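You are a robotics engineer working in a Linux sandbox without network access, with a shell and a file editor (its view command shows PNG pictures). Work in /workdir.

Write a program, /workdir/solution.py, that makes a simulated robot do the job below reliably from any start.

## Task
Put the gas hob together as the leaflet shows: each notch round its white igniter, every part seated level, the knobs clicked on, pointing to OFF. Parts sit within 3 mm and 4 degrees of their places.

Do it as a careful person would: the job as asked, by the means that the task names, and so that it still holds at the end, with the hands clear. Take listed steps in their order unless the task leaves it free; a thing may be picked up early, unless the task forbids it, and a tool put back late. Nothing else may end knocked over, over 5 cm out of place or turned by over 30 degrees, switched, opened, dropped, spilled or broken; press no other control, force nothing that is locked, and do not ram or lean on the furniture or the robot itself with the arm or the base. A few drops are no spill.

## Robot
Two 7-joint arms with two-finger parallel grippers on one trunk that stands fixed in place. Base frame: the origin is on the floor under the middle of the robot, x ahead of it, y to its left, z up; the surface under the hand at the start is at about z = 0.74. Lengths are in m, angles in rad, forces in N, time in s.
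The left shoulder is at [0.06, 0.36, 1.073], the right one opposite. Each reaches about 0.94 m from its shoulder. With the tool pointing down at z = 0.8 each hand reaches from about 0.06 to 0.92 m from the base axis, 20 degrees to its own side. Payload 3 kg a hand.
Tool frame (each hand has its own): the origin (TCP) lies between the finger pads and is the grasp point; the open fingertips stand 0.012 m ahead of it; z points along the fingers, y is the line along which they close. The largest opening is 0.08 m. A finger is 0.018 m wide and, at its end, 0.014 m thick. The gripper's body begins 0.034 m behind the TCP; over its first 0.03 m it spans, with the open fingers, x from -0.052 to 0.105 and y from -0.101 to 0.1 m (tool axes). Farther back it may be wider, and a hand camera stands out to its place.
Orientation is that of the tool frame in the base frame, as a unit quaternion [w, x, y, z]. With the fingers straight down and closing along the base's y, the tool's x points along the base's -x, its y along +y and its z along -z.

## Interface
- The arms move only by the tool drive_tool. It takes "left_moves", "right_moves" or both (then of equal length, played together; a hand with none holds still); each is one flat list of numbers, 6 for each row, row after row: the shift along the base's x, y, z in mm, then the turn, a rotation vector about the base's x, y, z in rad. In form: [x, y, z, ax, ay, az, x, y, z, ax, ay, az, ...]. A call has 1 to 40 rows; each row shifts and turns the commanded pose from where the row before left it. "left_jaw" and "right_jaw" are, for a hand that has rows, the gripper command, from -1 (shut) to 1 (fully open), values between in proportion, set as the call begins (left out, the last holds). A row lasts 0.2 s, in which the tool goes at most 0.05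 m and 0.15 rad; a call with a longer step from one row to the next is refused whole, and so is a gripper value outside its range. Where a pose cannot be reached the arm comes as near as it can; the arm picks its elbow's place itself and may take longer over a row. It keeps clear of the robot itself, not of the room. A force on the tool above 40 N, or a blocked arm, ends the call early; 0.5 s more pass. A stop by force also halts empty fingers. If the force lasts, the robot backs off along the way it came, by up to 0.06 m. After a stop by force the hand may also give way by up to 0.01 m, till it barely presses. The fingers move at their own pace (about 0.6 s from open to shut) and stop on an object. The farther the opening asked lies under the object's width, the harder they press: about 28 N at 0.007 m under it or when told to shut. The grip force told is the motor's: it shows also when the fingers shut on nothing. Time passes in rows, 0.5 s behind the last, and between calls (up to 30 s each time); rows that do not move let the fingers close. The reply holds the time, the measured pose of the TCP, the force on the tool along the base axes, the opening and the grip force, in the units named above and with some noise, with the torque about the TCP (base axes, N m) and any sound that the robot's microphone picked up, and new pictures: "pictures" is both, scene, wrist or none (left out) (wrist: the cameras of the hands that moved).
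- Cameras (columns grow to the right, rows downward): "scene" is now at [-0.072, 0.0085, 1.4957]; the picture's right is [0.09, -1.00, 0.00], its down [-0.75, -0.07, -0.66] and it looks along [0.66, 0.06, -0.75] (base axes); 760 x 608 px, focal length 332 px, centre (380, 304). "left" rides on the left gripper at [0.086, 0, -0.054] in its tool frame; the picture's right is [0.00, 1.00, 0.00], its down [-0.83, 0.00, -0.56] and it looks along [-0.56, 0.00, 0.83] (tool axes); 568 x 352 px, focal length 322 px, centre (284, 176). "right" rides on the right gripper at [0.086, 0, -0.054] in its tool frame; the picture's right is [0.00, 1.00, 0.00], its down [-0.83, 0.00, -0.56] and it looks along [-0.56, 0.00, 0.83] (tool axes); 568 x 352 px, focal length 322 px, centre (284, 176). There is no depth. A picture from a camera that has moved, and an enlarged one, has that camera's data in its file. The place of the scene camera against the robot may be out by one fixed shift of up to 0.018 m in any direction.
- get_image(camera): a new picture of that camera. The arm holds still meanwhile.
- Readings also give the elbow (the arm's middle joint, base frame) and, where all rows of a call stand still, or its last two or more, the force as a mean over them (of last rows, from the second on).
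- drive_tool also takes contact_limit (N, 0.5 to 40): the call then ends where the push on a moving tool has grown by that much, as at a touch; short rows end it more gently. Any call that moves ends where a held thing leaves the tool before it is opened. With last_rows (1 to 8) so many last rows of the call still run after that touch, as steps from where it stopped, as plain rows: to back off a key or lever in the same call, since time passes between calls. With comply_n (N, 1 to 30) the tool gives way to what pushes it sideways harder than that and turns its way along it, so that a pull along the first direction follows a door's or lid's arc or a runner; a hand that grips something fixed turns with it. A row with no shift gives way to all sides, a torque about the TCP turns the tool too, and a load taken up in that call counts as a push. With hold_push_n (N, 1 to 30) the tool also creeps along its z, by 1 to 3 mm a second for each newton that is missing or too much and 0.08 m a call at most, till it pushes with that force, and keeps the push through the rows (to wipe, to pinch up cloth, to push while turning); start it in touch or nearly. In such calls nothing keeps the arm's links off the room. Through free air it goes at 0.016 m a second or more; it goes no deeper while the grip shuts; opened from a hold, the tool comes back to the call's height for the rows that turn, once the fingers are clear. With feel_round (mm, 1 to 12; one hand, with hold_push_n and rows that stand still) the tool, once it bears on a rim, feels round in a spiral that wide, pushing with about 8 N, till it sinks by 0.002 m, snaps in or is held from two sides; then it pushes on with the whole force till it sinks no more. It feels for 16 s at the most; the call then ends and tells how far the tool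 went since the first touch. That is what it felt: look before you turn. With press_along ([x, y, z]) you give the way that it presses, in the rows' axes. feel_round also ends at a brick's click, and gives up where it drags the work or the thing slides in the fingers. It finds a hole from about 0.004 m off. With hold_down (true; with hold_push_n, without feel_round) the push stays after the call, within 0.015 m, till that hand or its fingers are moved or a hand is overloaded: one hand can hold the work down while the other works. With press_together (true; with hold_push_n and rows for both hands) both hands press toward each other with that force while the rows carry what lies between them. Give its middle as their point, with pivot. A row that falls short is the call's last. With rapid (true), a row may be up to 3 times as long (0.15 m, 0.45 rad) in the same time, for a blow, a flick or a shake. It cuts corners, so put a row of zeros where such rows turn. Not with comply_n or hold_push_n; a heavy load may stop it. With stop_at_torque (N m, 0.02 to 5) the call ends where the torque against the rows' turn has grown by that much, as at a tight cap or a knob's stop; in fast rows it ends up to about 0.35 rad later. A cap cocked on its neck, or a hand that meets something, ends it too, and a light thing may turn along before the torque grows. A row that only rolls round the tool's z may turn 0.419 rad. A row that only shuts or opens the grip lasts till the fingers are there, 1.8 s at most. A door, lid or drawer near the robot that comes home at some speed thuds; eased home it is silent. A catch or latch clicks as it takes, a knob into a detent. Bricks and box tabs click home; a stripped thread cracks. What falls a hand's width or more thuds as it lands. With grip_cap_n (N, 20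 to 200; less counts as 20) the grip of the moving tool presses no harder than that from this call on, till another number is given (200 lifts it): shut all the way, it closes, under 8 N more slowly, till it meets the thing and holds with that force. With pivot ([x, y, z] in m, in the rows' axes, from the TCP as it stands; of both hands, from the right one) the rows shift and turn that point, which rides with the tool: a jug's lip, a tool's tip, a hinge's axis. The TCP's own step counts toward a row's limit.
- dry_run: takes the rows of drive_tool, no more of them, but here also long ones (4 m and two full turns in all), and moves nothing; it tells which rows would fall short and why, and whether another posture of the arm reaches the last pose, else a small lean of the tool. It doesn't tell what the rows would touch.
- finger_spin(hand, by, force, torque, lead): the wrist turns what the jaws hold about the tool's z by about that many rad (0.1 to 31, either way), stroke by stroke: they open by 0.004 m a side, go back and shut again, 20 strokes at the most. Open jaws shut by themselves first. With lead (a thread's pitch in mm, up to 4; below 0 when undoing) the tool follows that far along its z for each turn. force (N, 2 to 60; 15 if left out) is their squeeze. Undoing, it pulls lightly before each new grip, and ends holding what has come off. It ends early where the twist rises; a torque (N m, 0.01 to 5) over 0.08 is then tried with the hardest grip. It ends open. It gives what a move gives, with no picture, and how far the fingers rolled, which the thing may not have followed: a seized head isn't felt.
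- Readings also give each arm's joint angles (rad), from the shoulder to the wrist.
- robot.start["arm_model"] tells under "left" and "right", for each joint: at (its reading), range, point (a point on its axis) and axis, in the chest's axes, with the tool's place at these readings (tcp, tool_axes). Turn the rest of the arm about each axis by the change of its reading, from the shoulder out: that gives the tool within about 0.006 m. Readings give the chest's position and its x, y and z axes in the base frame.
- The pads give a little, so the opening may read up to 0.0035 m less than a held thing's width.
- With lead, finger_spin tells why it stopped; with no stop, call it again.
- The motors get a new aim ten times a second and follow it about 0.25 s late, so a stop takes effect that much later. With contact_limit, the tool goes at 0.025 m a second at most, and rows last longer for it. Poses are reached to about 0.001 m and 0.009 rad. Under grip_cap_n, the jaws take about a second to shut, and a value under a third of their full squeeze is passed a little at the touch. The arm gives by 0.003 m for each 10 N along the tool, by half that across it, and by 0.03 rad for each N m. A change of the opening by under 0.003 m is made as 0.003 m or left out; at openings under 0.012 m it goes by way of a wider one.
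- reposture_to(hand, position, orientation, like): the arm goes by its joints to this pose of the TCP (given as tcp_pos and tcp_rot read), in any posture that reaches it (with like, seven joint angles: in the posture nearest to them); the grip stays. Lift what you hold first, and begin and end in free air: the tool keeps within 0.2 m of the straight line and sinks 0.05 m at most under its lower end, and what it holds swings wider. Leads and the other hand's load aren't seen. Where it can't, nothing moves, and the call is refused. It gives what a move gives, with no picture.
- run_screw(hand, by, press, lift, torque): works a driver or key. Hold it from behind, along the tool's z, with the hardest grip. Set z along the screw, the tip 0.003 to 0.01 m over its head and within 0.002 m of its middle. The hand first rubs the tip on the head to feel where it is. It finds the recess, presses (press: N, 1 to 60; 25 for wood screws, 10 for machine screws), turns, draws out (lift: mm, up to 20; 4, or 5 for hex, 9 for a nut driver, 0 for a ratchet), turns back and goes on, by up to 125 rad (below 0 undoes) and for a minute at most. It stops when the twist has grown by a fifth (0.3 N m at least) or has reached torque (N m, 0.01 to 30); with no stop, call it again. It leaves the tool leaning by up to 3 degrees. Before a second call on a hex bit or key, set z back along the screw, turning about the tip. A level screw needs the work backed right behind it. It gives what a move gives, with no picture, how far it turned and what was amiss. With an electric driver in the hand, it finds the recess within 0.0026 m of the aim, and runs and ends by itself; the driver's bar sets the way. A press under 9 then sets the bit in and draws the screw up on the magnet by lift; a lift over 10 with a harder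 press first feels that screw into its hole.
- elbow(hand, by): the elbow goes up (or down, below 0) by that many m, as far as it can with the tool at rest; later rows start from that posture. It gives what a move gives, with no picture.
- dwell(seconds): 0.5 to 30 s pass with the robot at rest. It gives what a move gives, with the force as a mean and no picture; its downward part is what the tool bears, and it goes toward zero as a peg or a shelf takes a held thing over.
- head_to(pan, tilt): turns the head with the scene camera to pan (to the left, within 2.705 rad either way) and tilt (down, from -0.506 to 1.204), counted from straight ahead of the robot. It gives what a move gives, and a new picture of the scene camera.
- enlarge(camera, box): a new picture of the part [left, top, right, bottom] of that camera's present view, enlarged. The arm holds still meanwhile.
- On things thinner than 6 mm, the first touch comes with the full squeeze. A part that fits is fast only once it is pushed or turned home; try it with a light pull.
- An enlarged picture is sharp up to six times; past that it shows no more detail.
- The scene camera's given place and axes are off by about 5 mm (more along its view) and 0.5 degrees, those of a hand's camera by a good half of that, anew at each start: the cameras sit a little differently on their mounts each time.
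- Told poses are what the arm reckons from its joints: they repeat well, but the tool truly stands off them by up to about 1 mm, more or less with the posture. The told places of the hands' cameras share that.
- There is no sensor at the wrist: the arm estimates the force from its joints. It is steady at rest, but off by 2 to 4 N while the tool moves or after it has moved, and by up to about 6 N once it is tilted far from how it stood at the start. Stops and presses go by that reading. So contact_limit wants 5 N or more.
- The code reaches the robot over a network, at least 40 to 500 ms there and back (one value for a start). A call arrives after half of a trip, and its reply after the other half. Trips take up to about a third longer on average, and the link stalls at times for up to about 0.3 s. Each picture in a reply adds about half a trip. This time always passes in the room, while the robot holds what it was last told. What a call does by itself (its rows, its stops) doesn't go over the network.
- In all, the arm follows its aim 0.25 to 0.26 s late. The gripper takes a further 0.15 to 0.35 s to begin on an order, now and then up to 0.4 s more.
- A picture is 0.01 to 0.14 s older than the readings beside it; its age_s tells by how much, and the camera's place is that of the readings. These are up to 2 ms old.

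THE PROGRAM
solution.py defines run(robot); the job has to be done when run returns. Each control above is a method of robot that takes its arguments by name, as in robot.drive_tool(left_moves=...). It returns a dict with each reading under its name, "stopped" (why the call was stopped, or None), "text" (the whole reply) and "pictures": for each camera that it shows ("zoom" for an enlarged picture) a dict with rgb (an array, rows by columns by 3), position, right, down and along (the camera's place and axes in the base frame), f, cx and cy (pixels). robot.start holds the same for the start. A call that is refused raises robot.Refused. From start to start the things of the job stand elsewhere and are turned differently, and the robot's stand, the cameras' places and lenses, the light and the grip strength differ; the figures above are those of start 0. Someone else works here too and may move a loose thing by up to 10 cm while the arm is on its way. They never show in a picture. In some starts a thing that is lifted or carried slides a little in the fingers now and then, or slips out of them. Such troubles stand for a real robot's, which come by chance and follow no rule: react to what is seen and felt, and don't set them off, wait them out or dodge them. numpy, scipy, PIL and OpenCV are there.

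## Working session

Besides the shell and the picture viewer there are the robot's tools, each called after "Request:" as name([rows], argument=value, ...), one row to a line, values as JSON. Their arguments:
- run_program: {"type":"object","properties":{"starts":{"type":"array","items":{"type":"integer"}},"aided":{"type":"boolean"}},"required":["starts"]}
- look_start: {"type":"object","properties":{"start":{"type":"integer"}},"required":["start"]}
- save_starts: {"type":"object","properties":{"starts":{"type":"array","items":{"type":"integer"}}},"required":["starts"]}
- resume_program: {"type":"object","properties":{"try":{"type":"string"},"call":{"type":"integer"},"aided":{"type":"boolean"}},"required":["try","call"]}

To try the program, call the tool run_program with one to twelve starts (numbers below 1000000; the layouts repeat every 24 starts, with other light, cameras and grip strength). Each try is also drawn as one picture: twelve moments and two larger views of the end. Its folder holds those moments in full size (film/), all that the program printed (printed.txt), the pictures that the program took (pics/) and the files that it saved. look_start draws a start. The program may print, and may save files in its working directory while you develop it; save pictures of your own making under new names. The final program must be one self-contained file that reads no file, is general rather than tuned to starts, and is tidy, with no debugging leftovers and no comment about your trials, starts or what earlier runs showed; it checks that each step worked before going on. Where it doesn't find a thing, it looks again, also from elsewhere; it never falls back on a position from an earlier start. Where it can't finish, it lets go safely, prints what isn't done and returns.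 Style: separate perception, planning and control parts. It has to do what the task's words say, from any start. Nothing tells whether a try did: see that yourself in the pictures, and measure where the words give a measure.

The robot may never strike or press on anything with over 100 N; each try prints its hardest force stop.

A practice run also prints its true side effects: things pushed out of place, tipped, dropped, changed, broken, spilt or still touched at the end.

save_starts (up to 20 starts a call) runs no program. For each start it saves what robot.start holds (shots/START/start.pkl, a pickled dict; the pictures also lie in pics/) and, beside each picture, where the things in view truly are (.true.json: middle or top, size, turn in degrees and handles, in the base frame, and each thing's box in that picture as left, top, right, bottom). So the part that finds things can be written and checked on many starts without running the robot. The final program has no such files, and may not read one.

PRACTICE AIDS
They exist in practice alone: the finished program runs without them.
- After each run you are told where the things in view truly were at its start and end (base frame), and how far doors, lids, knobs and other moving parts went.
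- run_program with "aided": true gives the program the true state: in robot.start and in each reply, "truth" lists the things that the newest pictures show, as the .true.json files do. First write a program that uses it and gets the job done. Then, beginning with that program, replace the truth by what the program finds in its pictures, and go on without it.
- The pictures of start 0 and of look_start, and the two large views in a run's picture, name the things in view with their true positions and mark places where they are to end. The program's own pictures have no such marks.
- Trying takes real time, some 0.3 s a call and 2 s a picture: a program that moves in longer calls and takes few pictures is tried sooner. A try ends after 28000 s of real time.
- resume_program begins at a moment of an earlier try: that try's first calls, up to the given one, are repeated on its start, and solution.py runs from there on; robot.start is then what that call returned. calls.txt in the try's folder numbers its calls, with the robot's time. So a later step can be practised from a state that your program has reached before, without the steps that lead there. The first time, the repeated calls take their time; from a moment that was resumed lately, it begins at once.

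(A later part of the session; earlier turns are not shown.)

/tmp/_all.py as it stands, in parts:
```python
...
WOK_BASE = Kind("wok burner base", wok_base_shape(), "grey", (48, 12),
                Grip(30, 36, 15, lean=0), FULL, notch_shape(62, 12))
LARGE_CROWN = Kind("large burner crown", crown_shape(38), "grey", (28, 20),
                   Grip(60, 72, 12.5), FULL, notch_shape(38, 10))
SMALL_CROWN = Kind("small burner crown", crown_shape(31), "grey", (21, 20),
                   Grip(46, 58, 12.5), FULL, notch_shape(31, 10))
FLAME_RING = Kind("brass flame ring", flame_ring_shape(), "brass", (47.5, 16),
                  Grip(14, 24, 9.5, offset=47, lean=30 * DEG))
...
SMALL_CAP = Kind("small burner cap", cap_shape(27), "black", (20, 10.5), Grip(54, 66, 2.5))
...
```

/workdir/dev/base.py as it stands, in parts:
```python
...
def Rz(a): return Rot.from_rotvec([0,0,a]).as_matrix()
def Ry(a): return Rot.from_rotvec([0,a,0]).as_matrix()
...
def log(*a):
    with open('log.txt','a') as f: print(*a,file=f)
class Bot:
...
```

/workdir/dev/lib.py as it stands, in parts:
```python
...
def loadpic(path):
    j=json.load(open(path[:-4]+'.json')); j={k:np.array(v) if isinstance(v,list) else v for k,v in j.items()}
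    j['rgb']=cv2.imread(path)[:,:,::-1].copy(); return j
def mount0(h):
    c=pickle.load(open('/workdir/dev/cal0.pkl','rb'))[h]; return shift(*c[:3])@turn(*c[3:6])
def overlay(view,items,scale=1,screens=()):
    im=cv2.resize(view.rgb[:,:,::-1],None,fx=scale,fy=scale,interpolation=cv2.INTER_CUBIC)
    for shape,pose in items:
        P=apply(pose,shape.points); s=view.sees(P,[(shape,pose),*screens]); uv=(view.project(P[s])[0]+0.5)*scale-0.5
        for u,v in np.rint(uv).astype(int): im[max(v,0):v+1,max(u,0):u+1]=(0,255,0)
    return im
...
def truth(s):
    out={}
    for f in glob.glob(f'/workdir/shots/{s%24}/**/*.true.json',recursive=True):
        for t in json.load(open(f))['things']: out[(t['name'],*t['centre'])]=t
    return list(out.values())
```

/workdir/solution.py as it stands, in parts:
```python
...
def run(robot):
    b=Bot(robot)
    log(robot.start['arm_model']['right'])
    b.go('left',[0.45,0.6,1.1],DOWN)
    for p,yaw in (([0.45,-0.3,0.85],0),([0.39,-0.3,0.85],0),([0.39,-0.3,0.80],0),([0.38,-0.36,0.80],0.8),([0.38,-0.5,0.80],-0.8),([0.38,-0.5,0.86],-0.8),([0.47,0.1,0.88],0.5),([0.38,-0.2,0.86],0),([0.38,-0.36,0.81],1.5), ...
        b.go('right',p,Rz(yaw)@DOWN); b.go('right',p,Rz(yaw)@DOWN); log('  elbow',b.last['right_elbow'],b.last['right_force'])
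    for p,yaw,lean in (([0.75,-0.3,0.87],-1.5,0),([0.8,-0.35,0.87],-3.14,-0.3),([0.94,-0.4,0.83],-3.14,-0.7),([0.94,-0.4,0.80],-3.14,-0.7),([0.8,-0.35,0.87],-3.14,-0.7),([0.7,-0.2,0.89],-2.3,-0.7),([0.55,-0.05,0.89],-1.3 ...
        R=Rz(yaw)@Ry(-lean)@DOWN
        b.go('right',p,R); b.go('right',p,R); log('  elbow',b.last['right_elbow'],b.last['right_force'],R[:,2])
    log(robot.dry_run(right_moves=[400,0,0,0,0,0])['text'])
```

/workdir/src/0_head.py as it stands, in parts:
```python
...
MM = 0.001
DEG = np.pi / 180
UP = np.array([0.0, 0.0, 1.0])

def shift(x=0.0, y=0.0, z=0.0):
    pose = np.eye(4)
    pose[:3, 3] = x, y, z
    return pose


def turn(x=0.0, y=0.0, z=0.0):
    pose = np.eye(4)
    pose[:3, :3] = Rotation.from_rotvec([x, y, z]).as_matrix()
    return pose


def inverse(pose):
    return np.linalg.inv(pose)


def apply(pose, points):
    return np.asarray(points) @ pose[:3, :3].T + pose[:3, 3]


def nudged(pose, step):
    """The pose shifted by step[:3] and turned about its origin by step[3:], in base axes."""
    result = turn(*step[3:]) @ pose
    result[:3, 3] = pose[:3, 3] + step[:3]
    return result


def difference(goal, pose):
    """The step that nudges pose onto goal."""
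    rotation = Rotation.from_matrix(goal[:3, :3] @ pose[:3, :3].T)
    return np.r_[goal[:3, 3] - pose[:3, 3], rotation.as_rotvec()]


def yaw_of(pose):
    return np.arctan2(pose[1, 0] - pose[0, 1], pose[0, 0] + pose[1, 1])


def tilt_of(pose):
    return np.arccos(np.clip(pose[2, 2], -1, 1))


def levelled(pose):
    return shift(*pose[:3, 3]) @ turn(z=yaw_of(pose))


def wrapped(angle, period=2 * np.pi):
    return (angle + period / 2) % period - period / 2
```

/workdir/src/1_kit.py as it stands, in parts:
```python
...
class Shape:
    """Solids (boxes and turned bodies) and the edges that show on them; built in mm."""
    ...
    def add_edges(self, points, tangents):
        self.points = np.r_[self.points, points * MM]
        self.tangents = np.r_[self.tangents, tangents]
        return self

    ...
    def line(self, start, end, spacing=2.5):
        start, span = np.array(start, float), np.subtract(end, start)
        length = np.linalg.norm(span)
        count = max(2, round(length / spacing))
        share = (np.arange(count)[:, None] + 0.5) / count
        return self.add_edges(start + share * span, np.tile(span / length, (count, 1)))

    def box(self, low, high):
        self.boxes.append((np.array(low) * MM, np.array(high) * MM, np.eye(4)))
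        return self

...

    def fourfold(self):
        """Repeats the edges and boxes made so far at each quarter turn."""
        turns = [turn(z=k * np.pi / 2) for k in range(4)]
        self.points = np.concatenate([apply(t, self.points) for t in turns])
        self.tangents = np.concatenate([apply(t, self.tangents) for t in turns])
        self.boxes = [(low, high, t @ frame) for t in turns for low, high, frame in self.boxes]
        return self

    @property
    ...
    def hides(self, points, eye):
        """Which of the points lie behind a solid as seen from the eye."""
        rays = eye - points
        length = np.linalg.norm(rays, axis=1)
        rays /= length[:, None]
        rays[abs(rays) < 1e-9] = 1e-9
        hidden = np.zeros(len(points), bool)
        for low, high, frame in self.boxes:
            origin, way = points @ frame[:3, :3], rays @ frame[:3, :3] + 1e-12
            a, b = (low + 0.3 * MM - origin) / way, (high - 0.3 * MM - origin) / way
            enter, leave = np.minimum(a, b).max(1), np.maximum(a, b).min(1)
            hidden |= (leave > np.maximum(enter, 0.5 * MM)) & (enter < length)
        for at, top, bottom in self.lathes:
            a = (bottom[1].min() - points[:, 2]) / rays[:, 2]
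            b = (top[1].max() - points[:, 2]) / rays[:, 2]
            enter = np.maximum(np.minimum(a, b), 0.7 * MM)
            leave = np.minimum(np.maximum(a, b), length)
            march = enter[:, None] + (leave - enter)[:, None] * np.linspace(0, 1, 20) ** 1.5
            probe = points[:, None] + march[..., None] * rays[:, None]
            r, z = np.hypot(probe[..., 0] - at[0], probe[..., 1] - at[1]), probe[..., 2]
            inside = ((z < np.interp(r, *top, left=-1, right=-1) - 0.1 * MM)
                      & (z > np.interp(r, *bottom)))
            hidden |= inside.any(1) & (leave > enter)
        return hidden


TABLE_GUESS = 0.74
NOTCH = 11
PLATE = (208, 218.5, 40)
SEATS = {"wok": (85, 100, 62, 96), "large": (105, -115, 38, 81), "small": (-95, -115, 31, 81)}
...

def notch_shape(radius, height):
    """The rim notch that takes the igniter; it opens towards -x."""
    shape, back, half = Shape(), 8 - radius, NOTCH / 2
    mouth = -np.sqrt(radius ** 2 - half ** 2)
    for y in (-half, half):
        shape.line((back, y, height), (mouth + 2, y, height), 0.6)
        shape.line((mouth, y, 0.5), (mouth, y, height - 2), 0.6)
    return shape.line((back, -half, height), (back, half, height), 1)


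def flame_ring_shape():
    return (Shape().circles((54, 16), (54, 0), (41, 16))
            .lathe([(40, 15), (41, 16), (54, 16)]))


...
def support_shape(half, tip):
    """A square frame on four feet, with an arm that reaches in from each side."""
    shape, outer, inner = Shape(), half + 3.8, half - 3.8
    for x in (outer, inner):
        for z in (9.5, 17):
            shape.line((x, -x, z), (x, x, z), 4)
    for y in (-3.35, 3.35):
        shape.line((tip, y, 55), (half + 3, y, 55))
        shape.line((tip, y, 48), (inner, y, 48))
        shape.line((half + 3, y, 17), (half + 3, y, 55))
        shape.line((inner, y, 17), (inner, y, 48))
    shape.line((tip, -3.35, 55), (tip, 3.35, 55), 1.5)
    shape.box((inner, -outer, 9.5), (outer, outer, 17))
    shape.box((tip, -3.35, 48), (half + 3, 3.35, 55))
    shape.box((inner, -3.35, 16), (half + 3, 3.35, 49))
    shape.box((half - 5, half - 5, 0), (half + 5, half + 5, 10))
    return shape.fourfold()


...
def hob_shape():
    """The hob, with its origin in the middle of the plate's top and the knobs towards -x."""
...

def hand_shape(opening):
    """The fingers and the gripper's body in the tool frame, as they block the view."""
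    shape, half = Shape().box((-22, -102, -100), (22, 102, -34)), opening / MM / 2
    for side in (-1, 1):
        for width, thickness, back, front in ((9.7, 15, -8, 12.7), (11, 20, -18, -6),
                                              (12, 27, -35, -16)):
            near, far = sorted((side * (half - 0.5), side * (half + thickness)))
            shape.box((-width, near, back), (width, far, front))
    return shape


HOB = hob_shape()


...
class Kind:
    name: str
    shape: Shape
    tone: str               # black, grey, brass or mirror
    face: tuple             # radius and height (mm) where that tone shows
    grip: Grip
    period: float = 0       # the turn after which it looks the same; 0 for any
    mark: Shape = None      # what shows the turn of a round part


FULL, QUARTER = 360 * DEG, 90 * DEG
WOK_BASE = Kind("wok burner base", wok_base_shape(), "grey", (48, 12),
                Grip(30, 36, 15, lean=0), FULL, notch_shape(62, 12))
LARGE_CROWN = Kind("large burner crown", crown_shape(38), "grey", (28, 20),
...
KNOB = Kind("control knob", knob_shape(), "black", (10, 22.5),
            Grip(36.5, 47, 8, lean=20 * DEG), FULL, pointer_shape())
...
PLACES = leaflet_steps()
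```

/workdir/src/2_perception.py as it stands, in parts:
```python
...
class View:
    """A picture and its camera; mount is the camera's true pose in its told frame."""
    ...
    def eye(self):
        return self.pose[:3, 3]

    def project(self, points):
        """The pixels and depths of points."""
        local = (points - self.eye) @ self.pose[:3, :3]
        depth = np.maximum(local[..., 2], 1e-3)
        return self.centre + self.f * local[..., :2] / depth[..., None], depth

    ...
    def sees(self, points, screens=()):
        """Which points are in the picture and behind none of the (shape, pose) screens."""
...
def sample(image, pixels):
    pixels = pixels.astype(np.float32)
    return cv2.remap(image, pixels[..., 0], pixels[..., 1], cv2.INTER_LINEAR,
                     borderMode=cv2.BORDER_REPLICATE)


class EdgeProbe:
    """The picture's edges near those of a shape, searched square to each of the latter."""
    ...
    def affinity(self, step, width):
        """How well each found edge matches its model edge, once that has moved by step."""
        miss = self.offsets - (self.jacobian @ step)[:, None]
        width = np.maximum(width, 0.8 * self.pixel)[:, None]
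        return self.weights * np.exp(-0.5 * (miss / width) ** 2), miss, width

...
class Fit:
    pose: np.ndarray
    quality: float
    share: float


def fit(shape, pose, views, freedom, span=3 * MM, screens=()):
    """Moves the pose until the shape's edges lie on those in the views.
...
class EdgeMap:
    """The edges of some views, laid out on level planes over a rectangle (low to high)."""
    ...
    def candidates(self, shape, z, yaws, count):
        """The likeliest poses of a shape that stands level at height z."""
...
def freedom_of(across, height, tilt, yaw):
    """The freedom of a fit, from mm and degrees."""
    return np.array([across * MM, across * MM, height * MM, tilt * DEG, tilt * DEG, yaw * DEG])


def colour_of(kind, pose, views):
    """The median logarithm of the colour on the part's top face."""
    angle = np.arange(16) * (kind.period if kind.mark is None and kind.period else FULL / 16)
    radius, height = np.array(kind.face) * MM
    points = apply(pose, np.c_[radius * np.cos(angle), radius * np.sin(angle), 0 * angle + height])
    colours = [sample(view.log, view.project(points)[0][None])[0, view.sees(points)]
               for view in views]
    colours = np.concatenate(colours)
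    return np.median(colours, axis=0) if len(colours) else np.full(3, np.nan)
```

```bash
cd /workdir
python3 - <<'E'
s=open('src/1_kit.py').read()
s=s.replace('''def hand_shape(opening):''','''def leaflet_shape():
    """The leaflet on its folded stand, with its origin in the middle of its lower edge."""
    shape, corners = Shape(), [(0, 211, 0), (0, -211, 0), (148, -211, 263), (148, 211, 263)]
    for k in range(4):
        shape.line(corners[k - 1], corners[k], 8)
    for x in range(0, 148, 15):
        shape.box((x + 1, -211, 0), (300 - x, 211, (x + 15) * 263 / 148))
    return shape


def hand_shape(opening):''')
s=s.replace("HOB = hob_shape()\n","HOB, LEAFLET = hob_shape(), leaflet_shape()\n")
s=s.replace('''    def fourfold(self):
        """Repeats the edges and boxes made so far at each quarter turn."""
        turns = [turn(z=k * np.pi / 2) for k in range(4)]
        self.points = np.concatenate([apply(t, self.points) for t in turns])
        self.tangents = np.concatenate([apply(t, self.tangents) for t in turns])
        self.boxes = [(low, high, t @ frame) for t in turns for low, high, frame in self.boxes]
        return self
''','''    def repeated(self, yaws):
        """The edges and boxes of this shape, once at each of the turns."""
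        shape, turns = Shape(), [turn(z=yaw) for yaw in yaws]
        shape.points = np.concatenate([apply(t, self.points) for t in turns])
        shape.tangents = np.concatenate([apply(t, self.tangents) for t in turns])
        shape.boxes = [(low, high, t @ frame) for t in turns for low, high, frame in self.boxes]
        return shape

    def marked(self, mark):
        """This shape with the edges of another added."""
        shape = Shape().add_edges(self.points / MM, self.tangents)
        shape.boxes, shape.lathes = self.boxes, self.lathes
        return shape.add_edges(mark.points / MM, mark.tangents)
''')
s=s.replace("shape.fourfold()","shape.repeated(QUARTER * np.arange(4))").replace("FULL, QUARTER = 360 * DEG, 90 * DEG\n","")
old=s[s.index("        for at, top, bottom in self.lathes:\n            a = (bottom"):s.index("        return hidden")]
new='''        for at, top, bottom in self.lathes:
            a = (bottom[1].min() - points[:, 2]) / rays[:, 2]
            b = (top[1].max() - points[:, 2]) / rays[:, 2]
            enter = np.maximum(np.minimum(a, b), 0.7 * MM)
            leave = np.minimum(np.maximum(a, b), length)
            entry = points[:, :2] + enter[:, None] * rays[:, :2] - at
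            near = (leave > enter) & (np.hypot(*entry.T) < top[0, -1] + leave - enter)
            march = enter[near, None] + (leave - enter)[near, None] * np.linspace(0, 1, 20) ** 1.5
            probe = points[near, None] + march[..., None] * rays[near, None]
            r, z = np.hypot(probe[..., 0] - at[0], probe[..., 1] - at[1]), probe[..., 2]
            hidden[near] |= ((z < np.interp(r, *top, left=-1, right=-1) - 0.1 * MM)
                             & (z > np.interp(r, *bottom))).any(1)
'''
s=s.replace(old,new)
open('src/1_kit.py','w').write(s)
s=open('src/0_head.py').read()
s=s.replace("UP = np.array","FULL, QUARTER = 360 * DEG, 90 * DEG\nUP = np.array").replace("period=2 * np.pi","period=FULL")
s=s.replace('''def wrapped(''','''def distance(a, b):
    """How far apart two poses are, seen from above."""
    return np.hypot(*(a[:2, 3] - b[:2, 3]))


def unit(vectors):
    return vectors / (np.linalg.norm(vectors, axis=-1, keepdims=True) + 1e-12)


def dot(a, b):
    return (a * b).sum(-1, keepdims=True)


def wrapped(''')
open('src/0_head.py','w').write(s)
s=open('src/2_perception.py').read()
s=s[:s.index('def colour_of')]
s=s.replace('''    quality: float
    share: float
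''','''    quality: float
    share: float
    turn_seen: bool = True
''')
s+='''def has_tone(kind, pose, views):
    """Whether the top face of a part there has the colour of its kind, or is out of sight."""
    angle = np.arange(16) * (kind.period if kind.square else FULL / 16)
    radius, height = np.array(kind.face) * MM
    points = apply(pose, np.c_[radius * np.cos(angle), radius * np.sin(angle), 0 * angle + height])
    colours = np.concatenate([sample(view.log, view.project(points)[0][None])[0, view.sees(points)]
                              for view in views])
    if len(colours) < 2 or kind.tone == "mirror":
        return True
    red, _, blue = np.median(colours, axis=0)
    return red - blue > 0.6 if kind.tone == "brass" else red - blue < 0.45


def read_turn(kind, pose, views, screens):
    """The pose turned so that the part's mark lies on the one in the views, or None."""
    yaws = np.arange(-kind.period / 2, kind.period / 2, 1.5 * DEG)
    marks, score = kind.mark.repeated(yaws), np.zeros(len(yaws))
    for view in views:
        probe = EdgeProbe(view, marks, pose, [(kind.shape, pose), *screens], 1.5 * MM)
        match = np.zeros(len(marks.points))
        match[probe.seen] = probe.affinity(np.zeros(6), 0.6 * MM)[0].max(1, initial=0)
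        score = np.maximum(score, match.reshape(len(yaws), -1).mean(1))
    best = score.argmax()
    rival = score[abs(wrapped(yaws - yaws[best], kind.period)) > 25 * DEG].max()
    return pose @ turn(z=yaws[best]) if score[best] > max(0.15, 1.3 * rival) else None


def measure(kind, pose, views, freedom, span, screens):
    """Fits a part to the views, with its turn where that shows."""
    freedom = freedom * [1, 1, 1, 1, 1, kind.square]
    found = fit(kind.shape, pose, views, freedom, span, screens)
    if kind.square:
        found = fit(kind.shape, found.pose, views, freedom, 0.6 * span, screens)
    if not has_tone(kind, found.pose, views):
        found.quality = 0.0
    if kind.mark is not None and found.quality > 0.2:
        turned = read_turn(kind, found.pose, views, screens)
        found.turn_seen = turned is not None
        if found.turn_seen:
            found.pose = fit(kind.shape.marked(kind.mark), turned, views,
                             freedom_of(0.3, 0.1, 0.1, 3), 2 * MM, screens).pose
    return found


def find_hob(views):
    """The hob's pose as the views have it, which may be some cm off, or None."""
    edges = EdgeMap(views, *WORKTOP, 6 * MM)
    found = [fit(HOB, pose, views, freedom_of(10, 15, 1, 2), 20 * MM)
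             for pose in edges.candidates(HOB, TABLE_GUESS + PLATE[2] * MM,
                                          np.arange(-45, 46, 2.5) * DEG, 2)]
    best = max(found, key=lambda one: one.quality, default=None)
    if best is None or best.quality < 0.3:
        return None
    return fit(HOB, best.pose, views, freedom_of(5, 10, 1, 1), 5 * MM).pose


def find_leaflet(views, hob):
    """The leaflet's pose; if it doesn't show, it is taken to stand right behind the hob."""
    behind, screens = hob @ shift(PLATE[0] * MM, 0, -PLATE[2] * MM), [(HOB, hob)]
    best = max((fit(LEAFLET, behind @ shift(0.1) @ turn(z=yaw * DEG), views,
                    freedom_of(100, 2, 0.3, 4), 0.13, screens) for yaw in range(-28, 29, 4)),
               key=lambda one: one.quality)
    best = fit(LEAFLET, best.pose, views, freedom_of(10, 2, 0.3, 2), 15 * MM, screens)
    return levelled(best.pose) if best.quality > 0.5 else behind @ shift(0.02)


def find_parts(world, kinds, views, low, high):
    """Adds to the world the missing parts of these kinds that stand in the rectangle."""
    fine, coarse = EdgeMap(views, low, high, 2 * MM), EdgeMap(views, low, high, 5 * MM)
    for kind in sorted(kinds, key=lambda kind: -kind.shape.radius):
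        edges, yaws = (coarse, np.arange(-45, 45, 3) * DEG) if kind.square else (fine, [0.0])
        for level in (world.table, world.hob[2, 3]):
            if not world.missing(kind):
                break
            found = [measure(kind, pose, views, freedom_of(3, 1, 0.3, 2), 2 * edges.pitch,
                             world.solids(near=pose))
                     for pose in edges.candidates(kind.shape, level, yaws, 12)
                     if world.has_room(kind, pose)]
            for one in sorted(found, key=lambda one: -one.quality):
                if (one.quality > 0.45 and one.share > 0.2 and world.missing(kind)
                        and world.has_room(kind, one.pose)):
                    world.parts.append(Part(kind, one.pose))


def solve_mount(views, hob, spot, plate_height):
    """A hand camera's mount and the hob's pose, from views of one spot of the plate.

    The views are from different turns of the wrist; the plate's height was felt.
    """
    fits = [fit(HOB, hob, [view], freedom_of(15, 15, 1, 1), 20 * MM) for view in views]
    fits = [fit(HOB, one.pose, [view], freedom_of(5, 5, 1, 1), 3 * MM)
            for one, view in zip(fits, views)]
    seen = [(view.told, inverse(view.pose) @ one.pose @ spot)
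            for one, view in zip(fits, views) if one.quality > 0.25]

    def poses(x):
        return nudged(np.eye(4), x[:6]), nudged(hob @ spot, x[6:])

    def errors(x):
        mount, site = poses(x)
        misses = [difference(told @ mount @ local, site) / freedom_of(0.15, 0.15, 0.1, 0.1)
                  for told, local in seen]
        return np.r_[np.concatenate(misses), x[:6] / freedom_of(4, 4, 0.3, 0.3),
                     site[2, :2] / (0.15 * DEG), (site[2, 3] - plate_height) / (0.2 * MM)]

    if len(seen) < 2:
        return None
    mount, site = poses(least_squares(errors, np.zeros(12), x_scale=0.01).x)
    return mount, levelled(site) @ inverse(spot)


@dataclass(eq=False)
class Part:
    kind: Kind
    pose: np.ndarray
    place: Place = None


class World:
    """What is known of the hob, the leaflet and the parts."""

    def __init__(self, hob, leaflet):
        self.hob, self.leaflet, self.parts = hob, leaflet, []

    @property
    def table(self):
        return self.hob[2, 3] - PLATE[2] * MM

    def missing(self, kind):
        return (sum(place.kind is kind for place in PLACES)
                - sum(part.kind is kind for part in self.parts))

    def part_at(self, place):
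        return next((part for part in self.parts if part.place is place), None)

    def solids(self, without=None, near=None):
        """The (shape, pose) of everything, or of what is near enough to hide a thing."""
        parts = [(part.kind.shape, part.pose) for part in self.parts if part is not without
                 and (near is None or distance(part.pose, near) < 0.25)]
        return [(HOB, self.hob), *parts] + [(LEAFLET, self.leaflet)] * (near is None)

    def has_room(self, kind, pose):
        """Whether a loose part could stand there, on the plate or on the table."""
        local = abs(apply(inverse(self.hob), pose[:3, 3]))
        on_plate = (local[:2] < np.array(PLATE[:2]) * MM).all()
        return on_plate == (local[2] < PLATE[2] / 2 * MM) and all(
            distance(part.pose, pose) > 0.6 * (kind.shape.radius + part.kind.shape.radius)
            for part in self.parts)


'''
open('src/2_perception.py','w').write(s)
s=open('src/1_kit.py').read()
s=s.replace('''    mark: Shape = None      # what shows the turn of a round part
''','''    mark: Shape = None      # what shows the turn of a round part

    @property
    def square(self):
        return bool(self.period) and self.mark is None
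''').replace("TABLE_GUESS = 0.74\n","TABLE_GUESS = 0.74\nWORKTOP = (0.25, -0.8), (1.15, 1.0)\n")
open('src/1_kit.py','w').write(s)
E
cat > src/3_planning.py <<'E'
# ---------------------------------------------------------------------------
# Planning
# ---------------------------------------------------------------------------

DOWN = turn(y=np.pi)
FINGERTIP = 12 * MM
HAND_CAMERA = np.array([0.086, 0.0, -0.054])
LOOKING_DISTANCE = 0.07


def lattice(*ticks):
    return np.stack(np.meshgrid(*ticks), -1).reshape(-1, len(ticks))


def finger_points(openings):
    """Points on the fingers at each of the openings (mm), in the tool frame."""
    one = np.r_[lattice([-9, -4.5, 0, 4.5, 9], [0, 4.5, 9, 13.3], [12]),
                lattice([-9, 9], [0, 7, 13.5], [6, 0, -6, -14]),
                lattice([-10, -5, 0, 5, 10], [17], [-10]),
                lattice([-11, -5, 0, 5, 11], [21, 26], [-20])]
    return np.concatenate([(one + [0, opening / 2, 0]) * [1, side, 1]
                           for opening in openings for side in (-1, 1)]) * MM


BODY_POINTS = np.r_[lattice([-21, -7, 7, 21], np.linspace(-102, 102, 15), [-34]),
                    lattice([-31, 31], np.linspace(-102, 102, 15), [-50]),
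                    lattice([60, 74, 87, 100, 112], [-15, 0, 15], [-46]),
                    lattice([-52], [-20, 0, 20], [-60]),
                    lattice([-55, 0, 55], [-55, 0, 55], [-110, -170, -230])] * MM


@lru_cache
def top_image(shape):
    half = int(shape.radius / MM) + 120 * (shape is LEAFLET) + 8
    ticks = np.arange(-half, half + 1) * MM
    return np.maximum(shape.top(np.stack(np.meshgrid(ticks, ticks), -1)), -1).astype(np.float32)


@lru_cache
def footprint(shape):
    """Points under a part, on the plane of its foot."""
    ticks = np.arange(-150, 151, 6) * MM
    points = lattice(ticks, ticks, [0.0])
    outline = cv2.convexHull((shape.points[:, :2] / MM).astype(np.float32))
    inside = [cv2.pointPolygonTest(outline, tuple(point[:2] / MM), True) > -2 for point in points]
    return points[inside]


class Relief:
    """The height of the things on the table, in cells of a millimetre."""

    LOW, SIZE = np.array([0.0, -1.1]), (1500, 2400)

    def __init__(self, world, without=None):
        height = np.full(self.SIZE[::-1], world.table, np.float32)
        for shape, pose in world.solids(without):
            image = top_image(shape)
            half = len(image) // 2
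            warp = cv2.getRotationMatrix2D((half, half), -np.degrees(yaw_of(pose)), 1)
            top = cv2.warpAffine(image, warp, image.shape, flags=cv2.INTER_NEAREST, borderValue=-1)
            x, y = np.rint((pose[:2, 3] - self.LOW) / MM).astype(int) - half
            window = height[y:y + len(top), x:x + len(top)]
            raised = pose[2, 3] + shape.radius * np.sin(tilt_of(pose))
            np.maximum(window, top[:len(window), :window.shape[1]] + raised, out=window)
        self.maps = {margin: cv2.dilate(height, cv2.getStructuringElement(
            cv2.MORPH_ELLIPSE, (2 * margin + 1,) * 2)) for margin in (0, 4, 10)}

    def clearance(self, poses, points, margin):
        """For each pose, how high its points pass over all that is within margin mm of them."""
        placed = points @ poses[..., :3, :3].swapaxes(-1, -2) + poses[..., None, :3, 3]
        cells = np.rint((placed[..., :2] - self.LOW) / MM).astype(int)
        cells = cells.clip(0, np.array(self.SIZE) - 1)
        return (placed[..., 2] - self.maps[margin][cells[..., 1], cells[..., 0]]).min(-1)

    def crowding(self, poses, grip):
        """The cost of having the hand at each pose; infinite where it would touch something."""
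        fingers = finger_points((grip.width, grip.free))
        tight, loose, wide = (self.clearance(poses, fingers, margin) for margin in self.maps)
        body = self.clearance(poses, BODY_POINTS, 10)
        cost = (30.0 * (tight < 0) + 2.0 * (loose < 0) + 0.5 * (wide < 0)
                + 2 * np.clip(1 - body / (20 * MM), 0, 1))
        return np.where((tight > -4 * MM) & (body > 4 * MM), cost, np.inf)


class Reach:
    """Where an arm can hold its tool with the elbow up."""

    UPPER, LOWER, LINK, TOOL = 0.3266, 0.3928, 0.088, 0.207

    def __init__(self, model, chest):
        points = np.array(model["point"])
        self.shoulder = chest + points[0]
        link = points[6] - points[5]
        roll = yaw_of(self.tool(model) @ DOWN) - np.arctan2(link[1], link[0])
        limits = roll + model["axis"][6][2] * (np.array(model["range"][6]) - model["at"][6])
        self.mid_roll, self.roll_range = limits.mean(), np.ptp(limits) / 2

    @staticmethod
    def tool(model):
        pose = np.eye(4)
        pose[:3, :3] = np.transpose(model["tool_axes"])
        return pose

    def strain(self, poses):
        """The cost of each pose to the arm; infinite where it is out of reach."""
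        ahead, along = -poses[..., :3, 0], poses[..., :3, 2]
        flange = poses[..., :3, 3] - self.TOOL * along - self.shoulder
        out = unit(flange * [1, 1, 0])
        link = unit(out - dot(out, along) * along)
        wrist = flange - self.LINK * link
        span = np.sqrt(dot(wrist, wrist))
        corner = (self.LOWER ** 2 + span ** 2 - self.UPPER ** 2) / (2 * self.LOWER * span)
        pitch = np.arccos(corner.clip(-1, 1)) - np.arcsin(wrist[..., 2:] / span) + 12.1 * DEG
        forearm = out * np.cos(pitch) - UP * np.sin(pitch)
        bend, aside = dot(forearm, link), np.cross(along, link)
        link = unit(np.maximum(bend, 0.1) * link + dot(forearm, aside) * aside)
        span = np.linalg.norm(flange - self.LINK * link, axis=-1)
        roll = np.arctan2(-dot(np.cross(link, ahead), along), dot(link, ahead))[..., 0]
        spare = self.roll_range - abs(wrapped(roll - self.mid_roll))
        upright = along[..., 2] < -np.cos(4 * DEG)
        possible = ((span > 0.225) & (span < 0.708) & (spare > 12 * DEG)
                    & (upright | (bend[..., 0] > 0.2)))
        cost = (np.maximum(span - 0.67, 0) / 0.025) ** 2 + np.maximum(1 - spare / (60 * DEG), 0)
        return np.where(possible, cost, np.inf)

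    def heading(self, pose):
        """The tool's turn about the vertical, counted within the range of the wrist."""
        middle = np.arctan2(*(pose[:3, 3] - self.shoulder)[1::-1]) + self.mid_roll
        return middle + wrapped(np.arctan2(-pose[0, 1], pose[1, 1]) - middle)

    def sweep(self, start, goal, count):
        """Poses along a straight line; the tool turns the way round that the wrist allows."""
        first, last = self.heading(start), self.heading(goal)
        base = turn(z=-first) @ start
        lean = difference(turn(z=-last) @ goal, base)[3:]
        poses = np.array([turn(z=first + share * (last - first)) @ turn(*share * lean) @ base
                          for share in np.linspace(0, 1, count)])
        poses[:, :3, 3] = np.linspace(start[:3, 3], goal[:3, 3], count)
        return poses


def raised(pose, height):
    return shift(z=height) @ pose


def route(reach, relief, start, goal, points, margin):
    """Corners of a way up, across and down on which the points clear everything by margin."""
    top = max(start[2, 3], goal[2, 3])
    ends = [raised(pose, top - pose[2, 3]) for pose in (start, goal)]
    lift = max(0.0, margin - relief.clearance(reach.sweep(*ends, 60), points, 10).min())
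    return [raised(pose, lift) for pose in ends] + [goal]


@lru_cache
def grip_poses(grip):
    """All the ways to hold a part, as tool poses in its frame."""
    leans = [lean for lean in np.array([0, 8, 15, 22, 30, 38, 45]) * DEG if lean <= grip.lean]
    return np.array([
        turn(z=yaw) @ shift(0, offset * MM, grip.tips * MM + FINGERTIP * np.cos(lean)
                            + 9 * MM * abs(np.sin(lean))) @ turn(y=lean) @ DOWN
        for yaw in np.arange(0, FULL - DEG, grip.step)
        for offset in {grip.offset, -grip.offset}
        for lean in {*leans, *np.negative(leans)}])


def variants(kind, pose):
    """The pose at each of the turns in which the part serves as well."""
    return np.array([pose @ turn(z=yaw) for yaw in np.arange(0, FULL - DEG, kind.period or 15 * DEG)])


def hover_over(grasp):
    """The pose from which the hand's camera looks at what lies at the grasp."""
    return grasp @ shift(z=-LOOKING_DISTANCE)


def look_pose(point, yaw, range_):
    """The upright tool pose that has a point in the middle of the hand's picture."""
    return shift(*point) @ turn(z=yaw) @ DOWN @ shift(*-HAND_CAMERA - range_ * np.array([-0.56, 0, 0.83]))


@dataclass
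class Move:
    """One carry: the tool takes the part at grip (in the part's frame) and sets it at goal."""
    cost: float
    side: str
    part: Part
    grip: np.ndarray
    goal: np.ndarray
    place: Place = None


class Planner:
    RELAY_COST = 5.0

    def __init__(self, world, reaches):
        self.world, self.reaches = world, reaches

    def pose_costs(self, side, relief, poses, grip):
        cost = self.reaches[side].strain(poses)
        possible = np.isfinite(cost)
        cost[possible] += relief.crowding(poses[possible], grip)
        return cost

    def carry(self, part, goal, relief, grips=None, sides=("left", "right")):
        """The cheapest way for one arm to bring the part to the goal, or None."""
        kind, moves = part.kind, []
        grips = grip_poses(kind.grip) if grips is None else grips
        own = (np.arccos(np.clip(-grips[:, 2, 2], -1, 1)) / (20 * DEG)) ** 2
        if kind.mark is not None and kind.period == FULL:
            own += (1 + grips[:, 0, 0]) * (0.1 if kind is KNOB else 1.5)
        starts, goals = levelled(part.pose) @ grips, variants(kind, goal)
        for side in sides:
            reach = self.reaches[side]
            taking = own + self.pose_costs(side, relief, starts, kind.grip)
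            usable = np.argsort(taking)[:min(np.isfinite(taking).sum(), 120)]
            ends = goals[:, None] @ grips[usable]
            total = taking[usable] + self.pose_costs(side, relief, ends, kind.grip)
            total += 0.1 * (2 - starts[usable, 1, 1] - ends[..., 1, 1])
            for flat in np.argsort(total, axis=None)[:min(np.isfinite(total).sum(), 60)]:
                i, j = np.unravel_index(flat, total.shape)
                way = reach.sweep(raised(starts[usable[j]], 0.07), raised(ends[i, j], 0.04), 16)
                if np.isfinite(reach.strain(way)).all():
                    moves.append(Move(total[i, j], side, part, grips[usable[j]], goals[i]))
                    break
        return min(moves, key=lambda move: move.cost, default=None)

    def free_spots(self, kind, relief, yaw):
        """Poses on the plate or on the table, among the work, where a part can stand clear."""
        hob, under = self.world.hob, footprint(kind.shape)
        spots = np.array([hob @ shift(x, y) @ turn(z=yaw - yaw_of(hob)) for x, y
                          in lattice(np.arange(-0.2, 0.2, 0.01), np.arange(-0.6, 0.6, 0.01))])
        edge = (abs((inverse(hob) @ spots)[:, :2, 3]) - np.array(PLATE[:2]) * MM).max(1)
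        spots[edge > 0, 2, 3] = self.world.table
        spots = spots[abs(edge) > kind.shape.radius]
        return spots[relief.clearance(spots, under, 4) > -0.5 * MM]

    def relay(self, part, goal, relief):
        """The first of two carries that bring the part to the goal, or None."""
        spots = self.free_spots(part.kind, relief, yaw_of(goal))
        farthest = np.max([np.hypot(*(spots[:, :2, 3] - reach.shoulder[:2]).T)
                           for reach in self.reaches.values()], axis=0)
        detour = np.hypot(*(spots[:, :2, 3] - part.pose[:2, 3]).T)
        moves = []
        for spot in [*spots[np.argsort(farthest)[:40:13]], *spots[np.argsort(farthest + detour)[:1]]]:
            first = self.carry(part, spot, relief)
            second = first and self.carry(Part(part.kind, first.goal), goal, relief)
            if second:
                first.cost += second.cost + self.RELAY_COST
                moves.append(first)
        return min(moves, key=lambda move: move.cost, default=None)

    def best_move(self, part, place):
        relief, goal = Relief(self.world, part), self.world.hob @ place.pose
        direct = self.carry(part, goal, relief)
        if direct:
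            direct.place = place
            if direct.cost < self.RELAY_COST:
                return direct
        moves = filter(None, (direct, self.relay(part, goal, relief)))
        return min(moves, key=lambda move: move.cost, default=None)


E
cat > dev/plan_test.py <<'E'
exec(open('/workdir/dev/lib.py').read())
KINDS=list(dict.fromkeys(p.kind for p in PLACES))
for s in map(int,sys.argv[1:]):
    t0=time.time(); cache=f'/tmp/world{s}.pkl'
    if not os.path.exists(cache):
        P=[loadpic(z) for z in sorted(glob.glob(f'/workdir/runs/009_start{s}/pics/*zoom.png'))]
        V=[View(p,np.eye(4)) for p in P]; seen=find_hob(V)
        true=shift(round(seen[0,3]/0.05-0.4)*0.05+0.02,round(seen[1,3]/0.05)*0.05,0.78)
        mount=inverse(V[0].told)@true@inverse(seen)@V[0].told
        V=[View(p,mount) for p in P]
        w=World(true,find_leaflet([View(loadpic(f'/workdir/runs/009_start{s}/pics/002_scene.png'),mount)],true))
        find_parts(w,KINDS,V,*WORKTOP)
        pickle.dump((w.hob,w.leaflet,[(KINDS.index(p.kind),p.pose) for p in w.parts]),open(cache,'wb'))
    h,l,pp=pickle.load(open(cache,'rb')); w=World(h,l); w.parts=[Part(KINDS[k],p) for k,p in pp]
    T=truth(s); bad=[]
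    for p in w.parts:
        t=min(T,key=lambda t:np.hypot(*(p.pose[:2,3]-t['centre'][:2]))); d=np.hypot(*(p.pose[:2,3]-t['centre'][:2]))
        if p.kind is KNOB and d>0.02: continue
        e=wrapped(yaw_of(p.pose)-(t['yaw']+90)*DEG,p.kind.period)/DEG if p.kind.period else 0
        if d>0.003 or t['name']!=p.kind.name or abs(e)>3: bad.append((p.kind.name,round(d*1000,1),round(e,1)))
    t1=time.time()
    st=pickle.load(open(f'/workdir/shots/{s}/start.pkl','rb'))
    R={k:Reach(st['arm_model'][k],np.array(st['chest position'])) for k in ('left','right')}
    pl=Planner(w,R); out=[]
    for place in PLACES:
        txt=''
        for _ in range(3):
            ms=[m for m in (pl.best_move(p,place) for p in w.parts if p.kind is place.kind and p.place is None) if m]
            if not ms: txt+='FAIL'; break
            m=min(ms,key=lambda m:m.cost); lean=np.degrees(np.arcsin(m.grip[:2,2]@-m.grip[:2,0]/max(1e-9,np.hypot(*m.grip[:2,0]))))
            txt+='%s%s(%.1f)'%(m.side[0].upper(),'%+.0f'%lean if abs(lean)>1 else '',m.cost); m.part.pose=m.goal; m.part.place=m.place
            if m.place: break
        out.append(txt)
    print(s,h[:2,3],len(w.parts),bad,'%.0f %.0f'%(t1-t0,time.time()-t1),'\n  ',' '.join(out),flush=True)
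print([(r.mid_roll/DEG,r.roll_range/DEG) for r in R.values()])
E
python3 dev/plan_test.py 0 1 2 & python3 dev/plan_test.py 3 4 5; wait
```

```text
3 [0.62 0.1 ] 19 [('wok burner base', np.float64(0.4), np.float64(11.2)), ('large burner crown', np.float64(0.7), np.float64(38.0)), ('small burner crown', np.float64(0.7), np.float64(58.0))] 14 4 
   R(5.0)L(0.0) R(0.0) R(0.0) L(0.6) L(2.6) L-8(2.7) L(2.5) R(0.5) R-22(2.7) R(0.0) R(0.0) R(0.0) R(0.0) R(0.0) R(0.0) L(0.0) L(0.1) R+15(0.7) L(0.0)
0 [0.62 0.1 ] 19 [('wok burner base', np.float64(0.5), np.float64(11.1)), ('large burner crown', np.float64(0.8), np.float64(38.0)), ('small burner crown', np.float64(1.0), np.float64(30.0))] 16 3 
   R(5.0)L(0.0) R(0.0) R(0.0) L(0.5) L(2.6) L(2.5) L+8(2.7) R(0.5) R+22(4.0) R(0.0) R(0.0) R(0.0) R(0.0) R(0.0) R(0.0) L(0.0) L+8(0.2) R+30(3.1) L(0.0)
4 [0.62 0.2 ] 19 [('wok burner base', np.float64(1.2), np.float64(-21.0)), ('large burner crown', np.float64(0.8), np.float64(38.0)), ('small burner crown', np.float64(1.0), np.float64(33.0))] 18 3 
   L(0.0) R+8(0.8) R(0.0) FAIL L(0.1) L-8(2.7) L(2.5) R+15(1.1) R+22(2.4) L(0.0) L(0.2) R(0.0) L(0.1) R+8(0.3) R(0.0) L(0.0) L(0.0) R+15(0.7) L(0.0)
1 [0.62 0.1 ] 19 [('wok burner base', np.float64(1.2), np.float64(11.1)), ('large burner crown', np.float64(0.6), np.float64(38.0)), ('small burner crown', np.float64(1.4), np.float64(39.0))] 16 3 
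   R(5.0)L(0.0) R(0.0) R(0.0) L+22(3.1) L(2.6) L+8(2.7) L(2.5) R(0.5) R+22(3.7) R(0.0) R(0.0) R(0.0) R(0.0) R(0.0) R(0.1) L(0.0) L+8(0.2) R+22(3.0) L(0.0)
2 [0.67 0.15] 19 [('wok burner base', np.float64(1.1), np.float64(11.4)), ('large burner crown', np.float64(1.0), np.float64(38.0)), ('small burner crown', np.float64(1.2), np.float64(61.0))] 14 4 
   R(5.0)L(0.0) R+15(1.7) R(0.0) L-22(3.4) L(2.6) L+8(2.7) L(2.6) R+15(1.4) R-30(5.3) L(0.0) L(0.1) R(0.0) R+15(1.5) R(0.1) R(0.0) L(0.0) L+15(0.9) R-30(4.2) L(0.0)
[(np.float64(-45.00840160742715), np.float64(164.00000153147607)), (np.float64(45.00222227752327), np.float64(164.00000153147607))]
5 [0.62 0.1 ] 19 [('wok burner base', np.float64(0.5), np.float64(-21.0)), ('large burner crown', np.float64(0.8), np.float64(20.0)), ('small burner crown', np.float64(0.2), np.float64(27.0))] 16 3 
   R(5.0)L(0.0) R(0.0) R(0.0) L(0.5) L(2.6) L+8(2.7) L(2.5) R(0.5) FAIL R(0.0) R(0.0) R(0.0) R(0.0) R(0.0) R(0.1) L(0.0) R+8(0.2) L(0.1) L(0.0)
[(np.float64(-44.973582739077706), np.float64(164.00000153147604)), (np.float64(44.965238239297456), np.float64(164.00000153147607))]
```

```bash
cd /workdir && cat > /tmp/r.py <<'E'
exec(open('/workdir/dev/lib.py').read())
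KINDS=list(dict.fromkeys(p.kind for p in PLACES))
Z=sorted(glob.glob('runs/005_start0/pics/*zoom.png'))[7:]
idx=[i for i in range(16) if i not in (10,11,14)]+[99]
T=json.load(open(glob.glob('/workdir/shots/0/**/*scene.true.json',recursive=True)[0]))['things']
ims=[]
for i,k in ((0,WOK_BASE),(5,LARGE_CROWN),(7,SMALL_CROWN)):
    for z in Z[2*idx.index(i):][:2]:
        v=View(loadpic(z),mount0('right')); p=shift(*T[i]['centre'][:2],0.74)@turn(z=(T[i]['yaw']+101.3)*DEG)
        f=fit(k.shape,p,[v],freedom_of(3,0.5,0.1,0),4e-3)
        im=overlay(v,[(k.shape.marked(k.mark),f.pose)])[::-1,::-1]; ims.append(im)
        r=read_turn(k,f.pose,[v],[]); print(k.name,None if r is None else (yaw_of(r)-yaw_of(p))/DEG)
cv2.imwrite('/tmp/m.png',np.vstack([np.hstack(ims[0::2]),np.hstack(ims[1::2])]))
for s,k in ((4,FLAME_RING),(5,SMALL_CAP)):
    h,l,pp=pickle.load(open(f'/tmp/world{s}.pkl','rb')); print(s,[(KINDS[a].name,p[:2,3]) for a,p in pp if KINDS[a] is k or KINDS[a].square])
E
python3 /tmp/r.py
```

```text
wok burner base -1.4999999055938493
wok burner base -3.1260658766605577e-06
large burner crown None
large burner crown 3.0493058483671494e-07
small burner crown 1.5000002314199659
small burner crown 3.422545680000304e-06
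4 [('large pan support', array([0.5198, 0.572 ])), ('small pan support', array([0.7928, 0.5532])), ('small pan support', array([ 0.8326, -0.138 ])), ('brass flame ring', array([0.8546, 0.7505]))]
5 [('large pan support', array([0.5341, 0.4513])), ('small pan support', array([0.8181, 0.445 ])), ('small pan support', array([ 0.8283, -0.2581])), ('small burner cap', array([ 0.9272, -0.4023]))]
```

View /tmp/m.png

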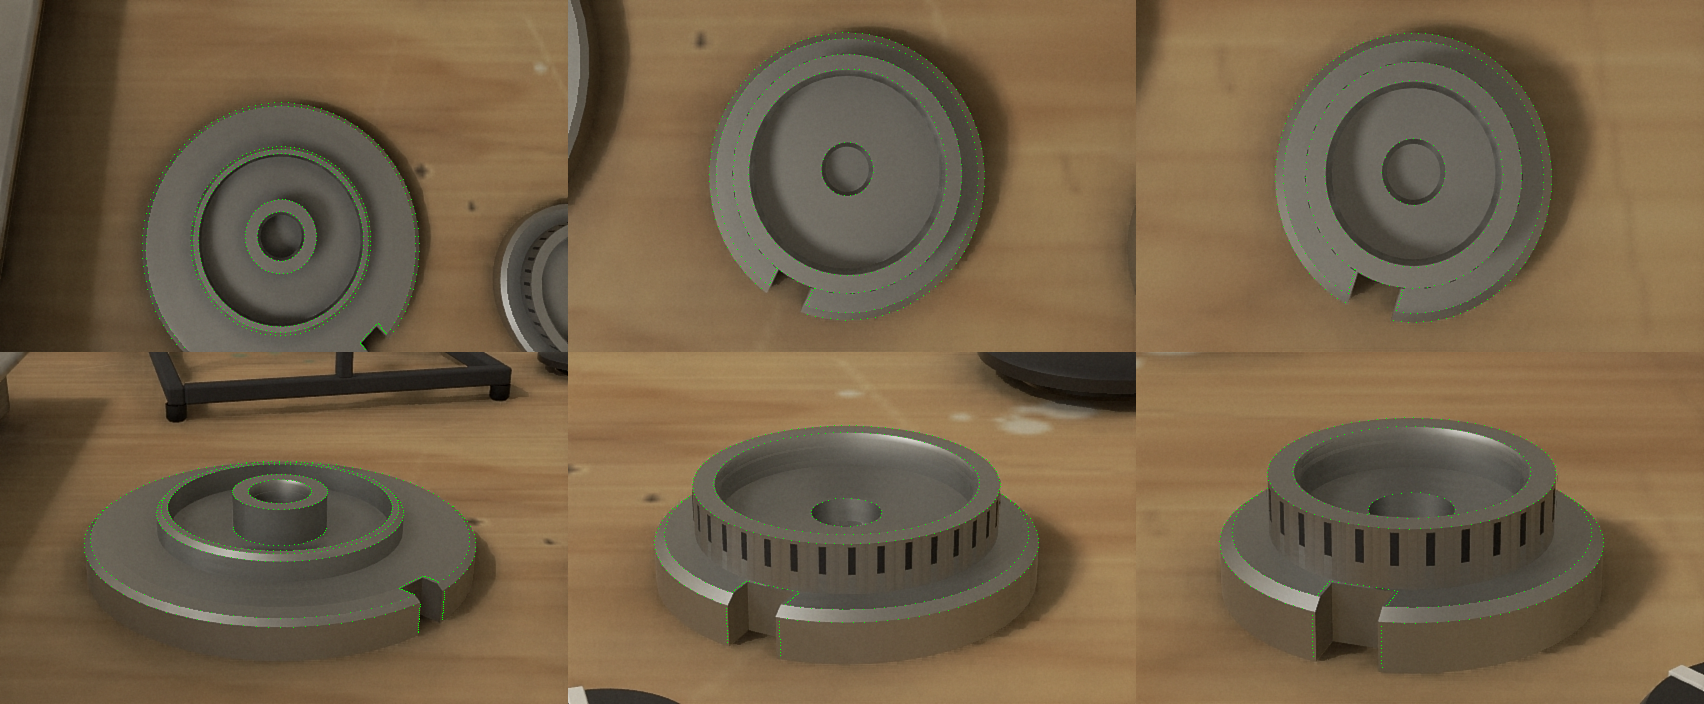

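```bash
cd /workdir && python3 - <<'E'
s=open('src/1_kit.py').read()
old=s[s.index('def notch_shape'):s.index('def flame_ring_shape')]
new='''def notch_shape(radius, height):
    """The sides of the rim notch that takes the igniter; it opens towards -x."""
    shape, half = Shape(), NOTCH / 2
    mouth = -np.sqrt(radius ** 2 - half ** 2)
    for y in (-half, half):
        shape.line((7.5 - radius, y * (1 - 5 / radius), height), (mouth + 2, y, height), 0.5)
        shape.line((mouth + 2, y, height), (mouth, y, height - 1.6), 0.7)
        shape.line((mouth, y, 0.5), (mouth, y, height - 2), 0.9)
    return shape


'''
s=s.replace(old,new); open('src/1_kit.py','w').write(s)
s=open('src/2_perception.py').read()
s=s.replace('''    best = score.argmax()
''','''    score -= np.median(score)
    best = score.argmax()
''').replace("max(0.15, 1.3 * rival)","max(0.12, 1.4 * rival)")
open('src/2_perception.py','w').write(s)
E
cat > /tmp/r2.py <<'E'
exec(open('/workdir/dev/lib.py').read())
KINDS=list(dict.fromkeys(p.kind for p in PLACES))
for s,k in ((4,FLAME_RING),(5,SMALL_CAP)):
    h,l,pp=pickle.load(open(f'/tmp/world{s}.pkl','rb')); w=World(h,l); w.parts=[Part(KINDS[a],p) for a,p in pp]
    st=pickle.load(open(f'/workdir/shots/{s}/start.pkl','rb'))
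    R={k:Reach(st['arm_model'][k],np.array(st['chest position'])) for k in ('left','right')}
    pl=Planner(w,R); part=[p for p in w.parts if p.kind is k][0]; rel=Relief(w,part); side='left' if s==4 else 'right'
    G=grip_poses(k.grip); P=part.pose@G; a=R[side].strain(P); c=rel.crowding(P,k.grip)
    for i in np.where(np.isfinite(a))[0]:
        print(s,'head %.0f'%(R[side].heading(P[i])/DEG),'z',P[i][:3,2].round(2),'strain %.1f crowd %.1f body %.1f'%(a[i],c[i],1000*rel.clearance(P[i],BODY_POINTS,10)),R[side].strain(raised(P[i],0.07)).round(1))
E
python3 /tmp/r.py | head -6; python3 /tmp/r2.py | awk 'NR<=45'
```

```text
wok burner base 9.440615913827645e-08
wok burner base -3.1260658766605577e-06
large burner crown 2.7316045349845787e-07
large burner crown 3.0493058483671494e-07
small burner crown 2.3141995433085047e-07
small burner crown 3.422545680000304e-06
5 head -0 z [ 0.61  0.   -0.79] strain 1.8 crowd inf body -15.1 0.4
5 head 180 z [ 0.61  0.   -0.79] strain 2.5 crowd 0.5 body 14.7 1.1
```

```bash
cd /workdir && cat dev/base.py > solution.py; cat >> solution.py <<'E'
def run(robot):
    b=Bot(robot)
    b.go('left',[0.45,0.6,1.1],DOWN)
    def go(p,yaw,lean):
        R=Rz(yaw*np.pi/180)@Ry(lean*np.pi/180)@DOWN
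        b.go('right',p,R,step=0.03); log('     ',yaw,lean,R[:,2].round(2),'elbow',b.last['right_elbow'],b.last['right_force'])
    go([0.7,-0.38,0.88],90,0); go([0.8,-0.38,0.88],180,0); go([0.89,-0.4,0.84],180,45); go([0.942,-0.4,0.80],180,45); go([0.942,-0.4,0.775],180,45)
    go([0.942,-0.4,0.82],180,45); go([0.88,-0.4,0.82],180,45); go([0.83,-0.4,0.82],180,45); go([0.83,-0.4,0.78],180,45); go([0.83,-0.4,0.84],180,45);go([0.78,-0.4,0.84],180,45)
    go([0.93,-0.4,0.85],180,45); go([0.55,-0.02,0.86],100,45); go([0.55,-0.02,0.83],100,45); go([0.55,-0.02,0.88],100,45); go([0.6,-0.3,0.88],0,0)
    go([0.7,-0.38,0.88],90,0); go([0.8,-0.38,0.88],180,0); go([0.89,-0.4,0.84],180,38); go([0.92,-0.4,0.85],180,38); go([0.55,-0.02,0.86],60,38);go([0.6,-0.3,0.88],0,0)
E
```

```text
(no output)
```

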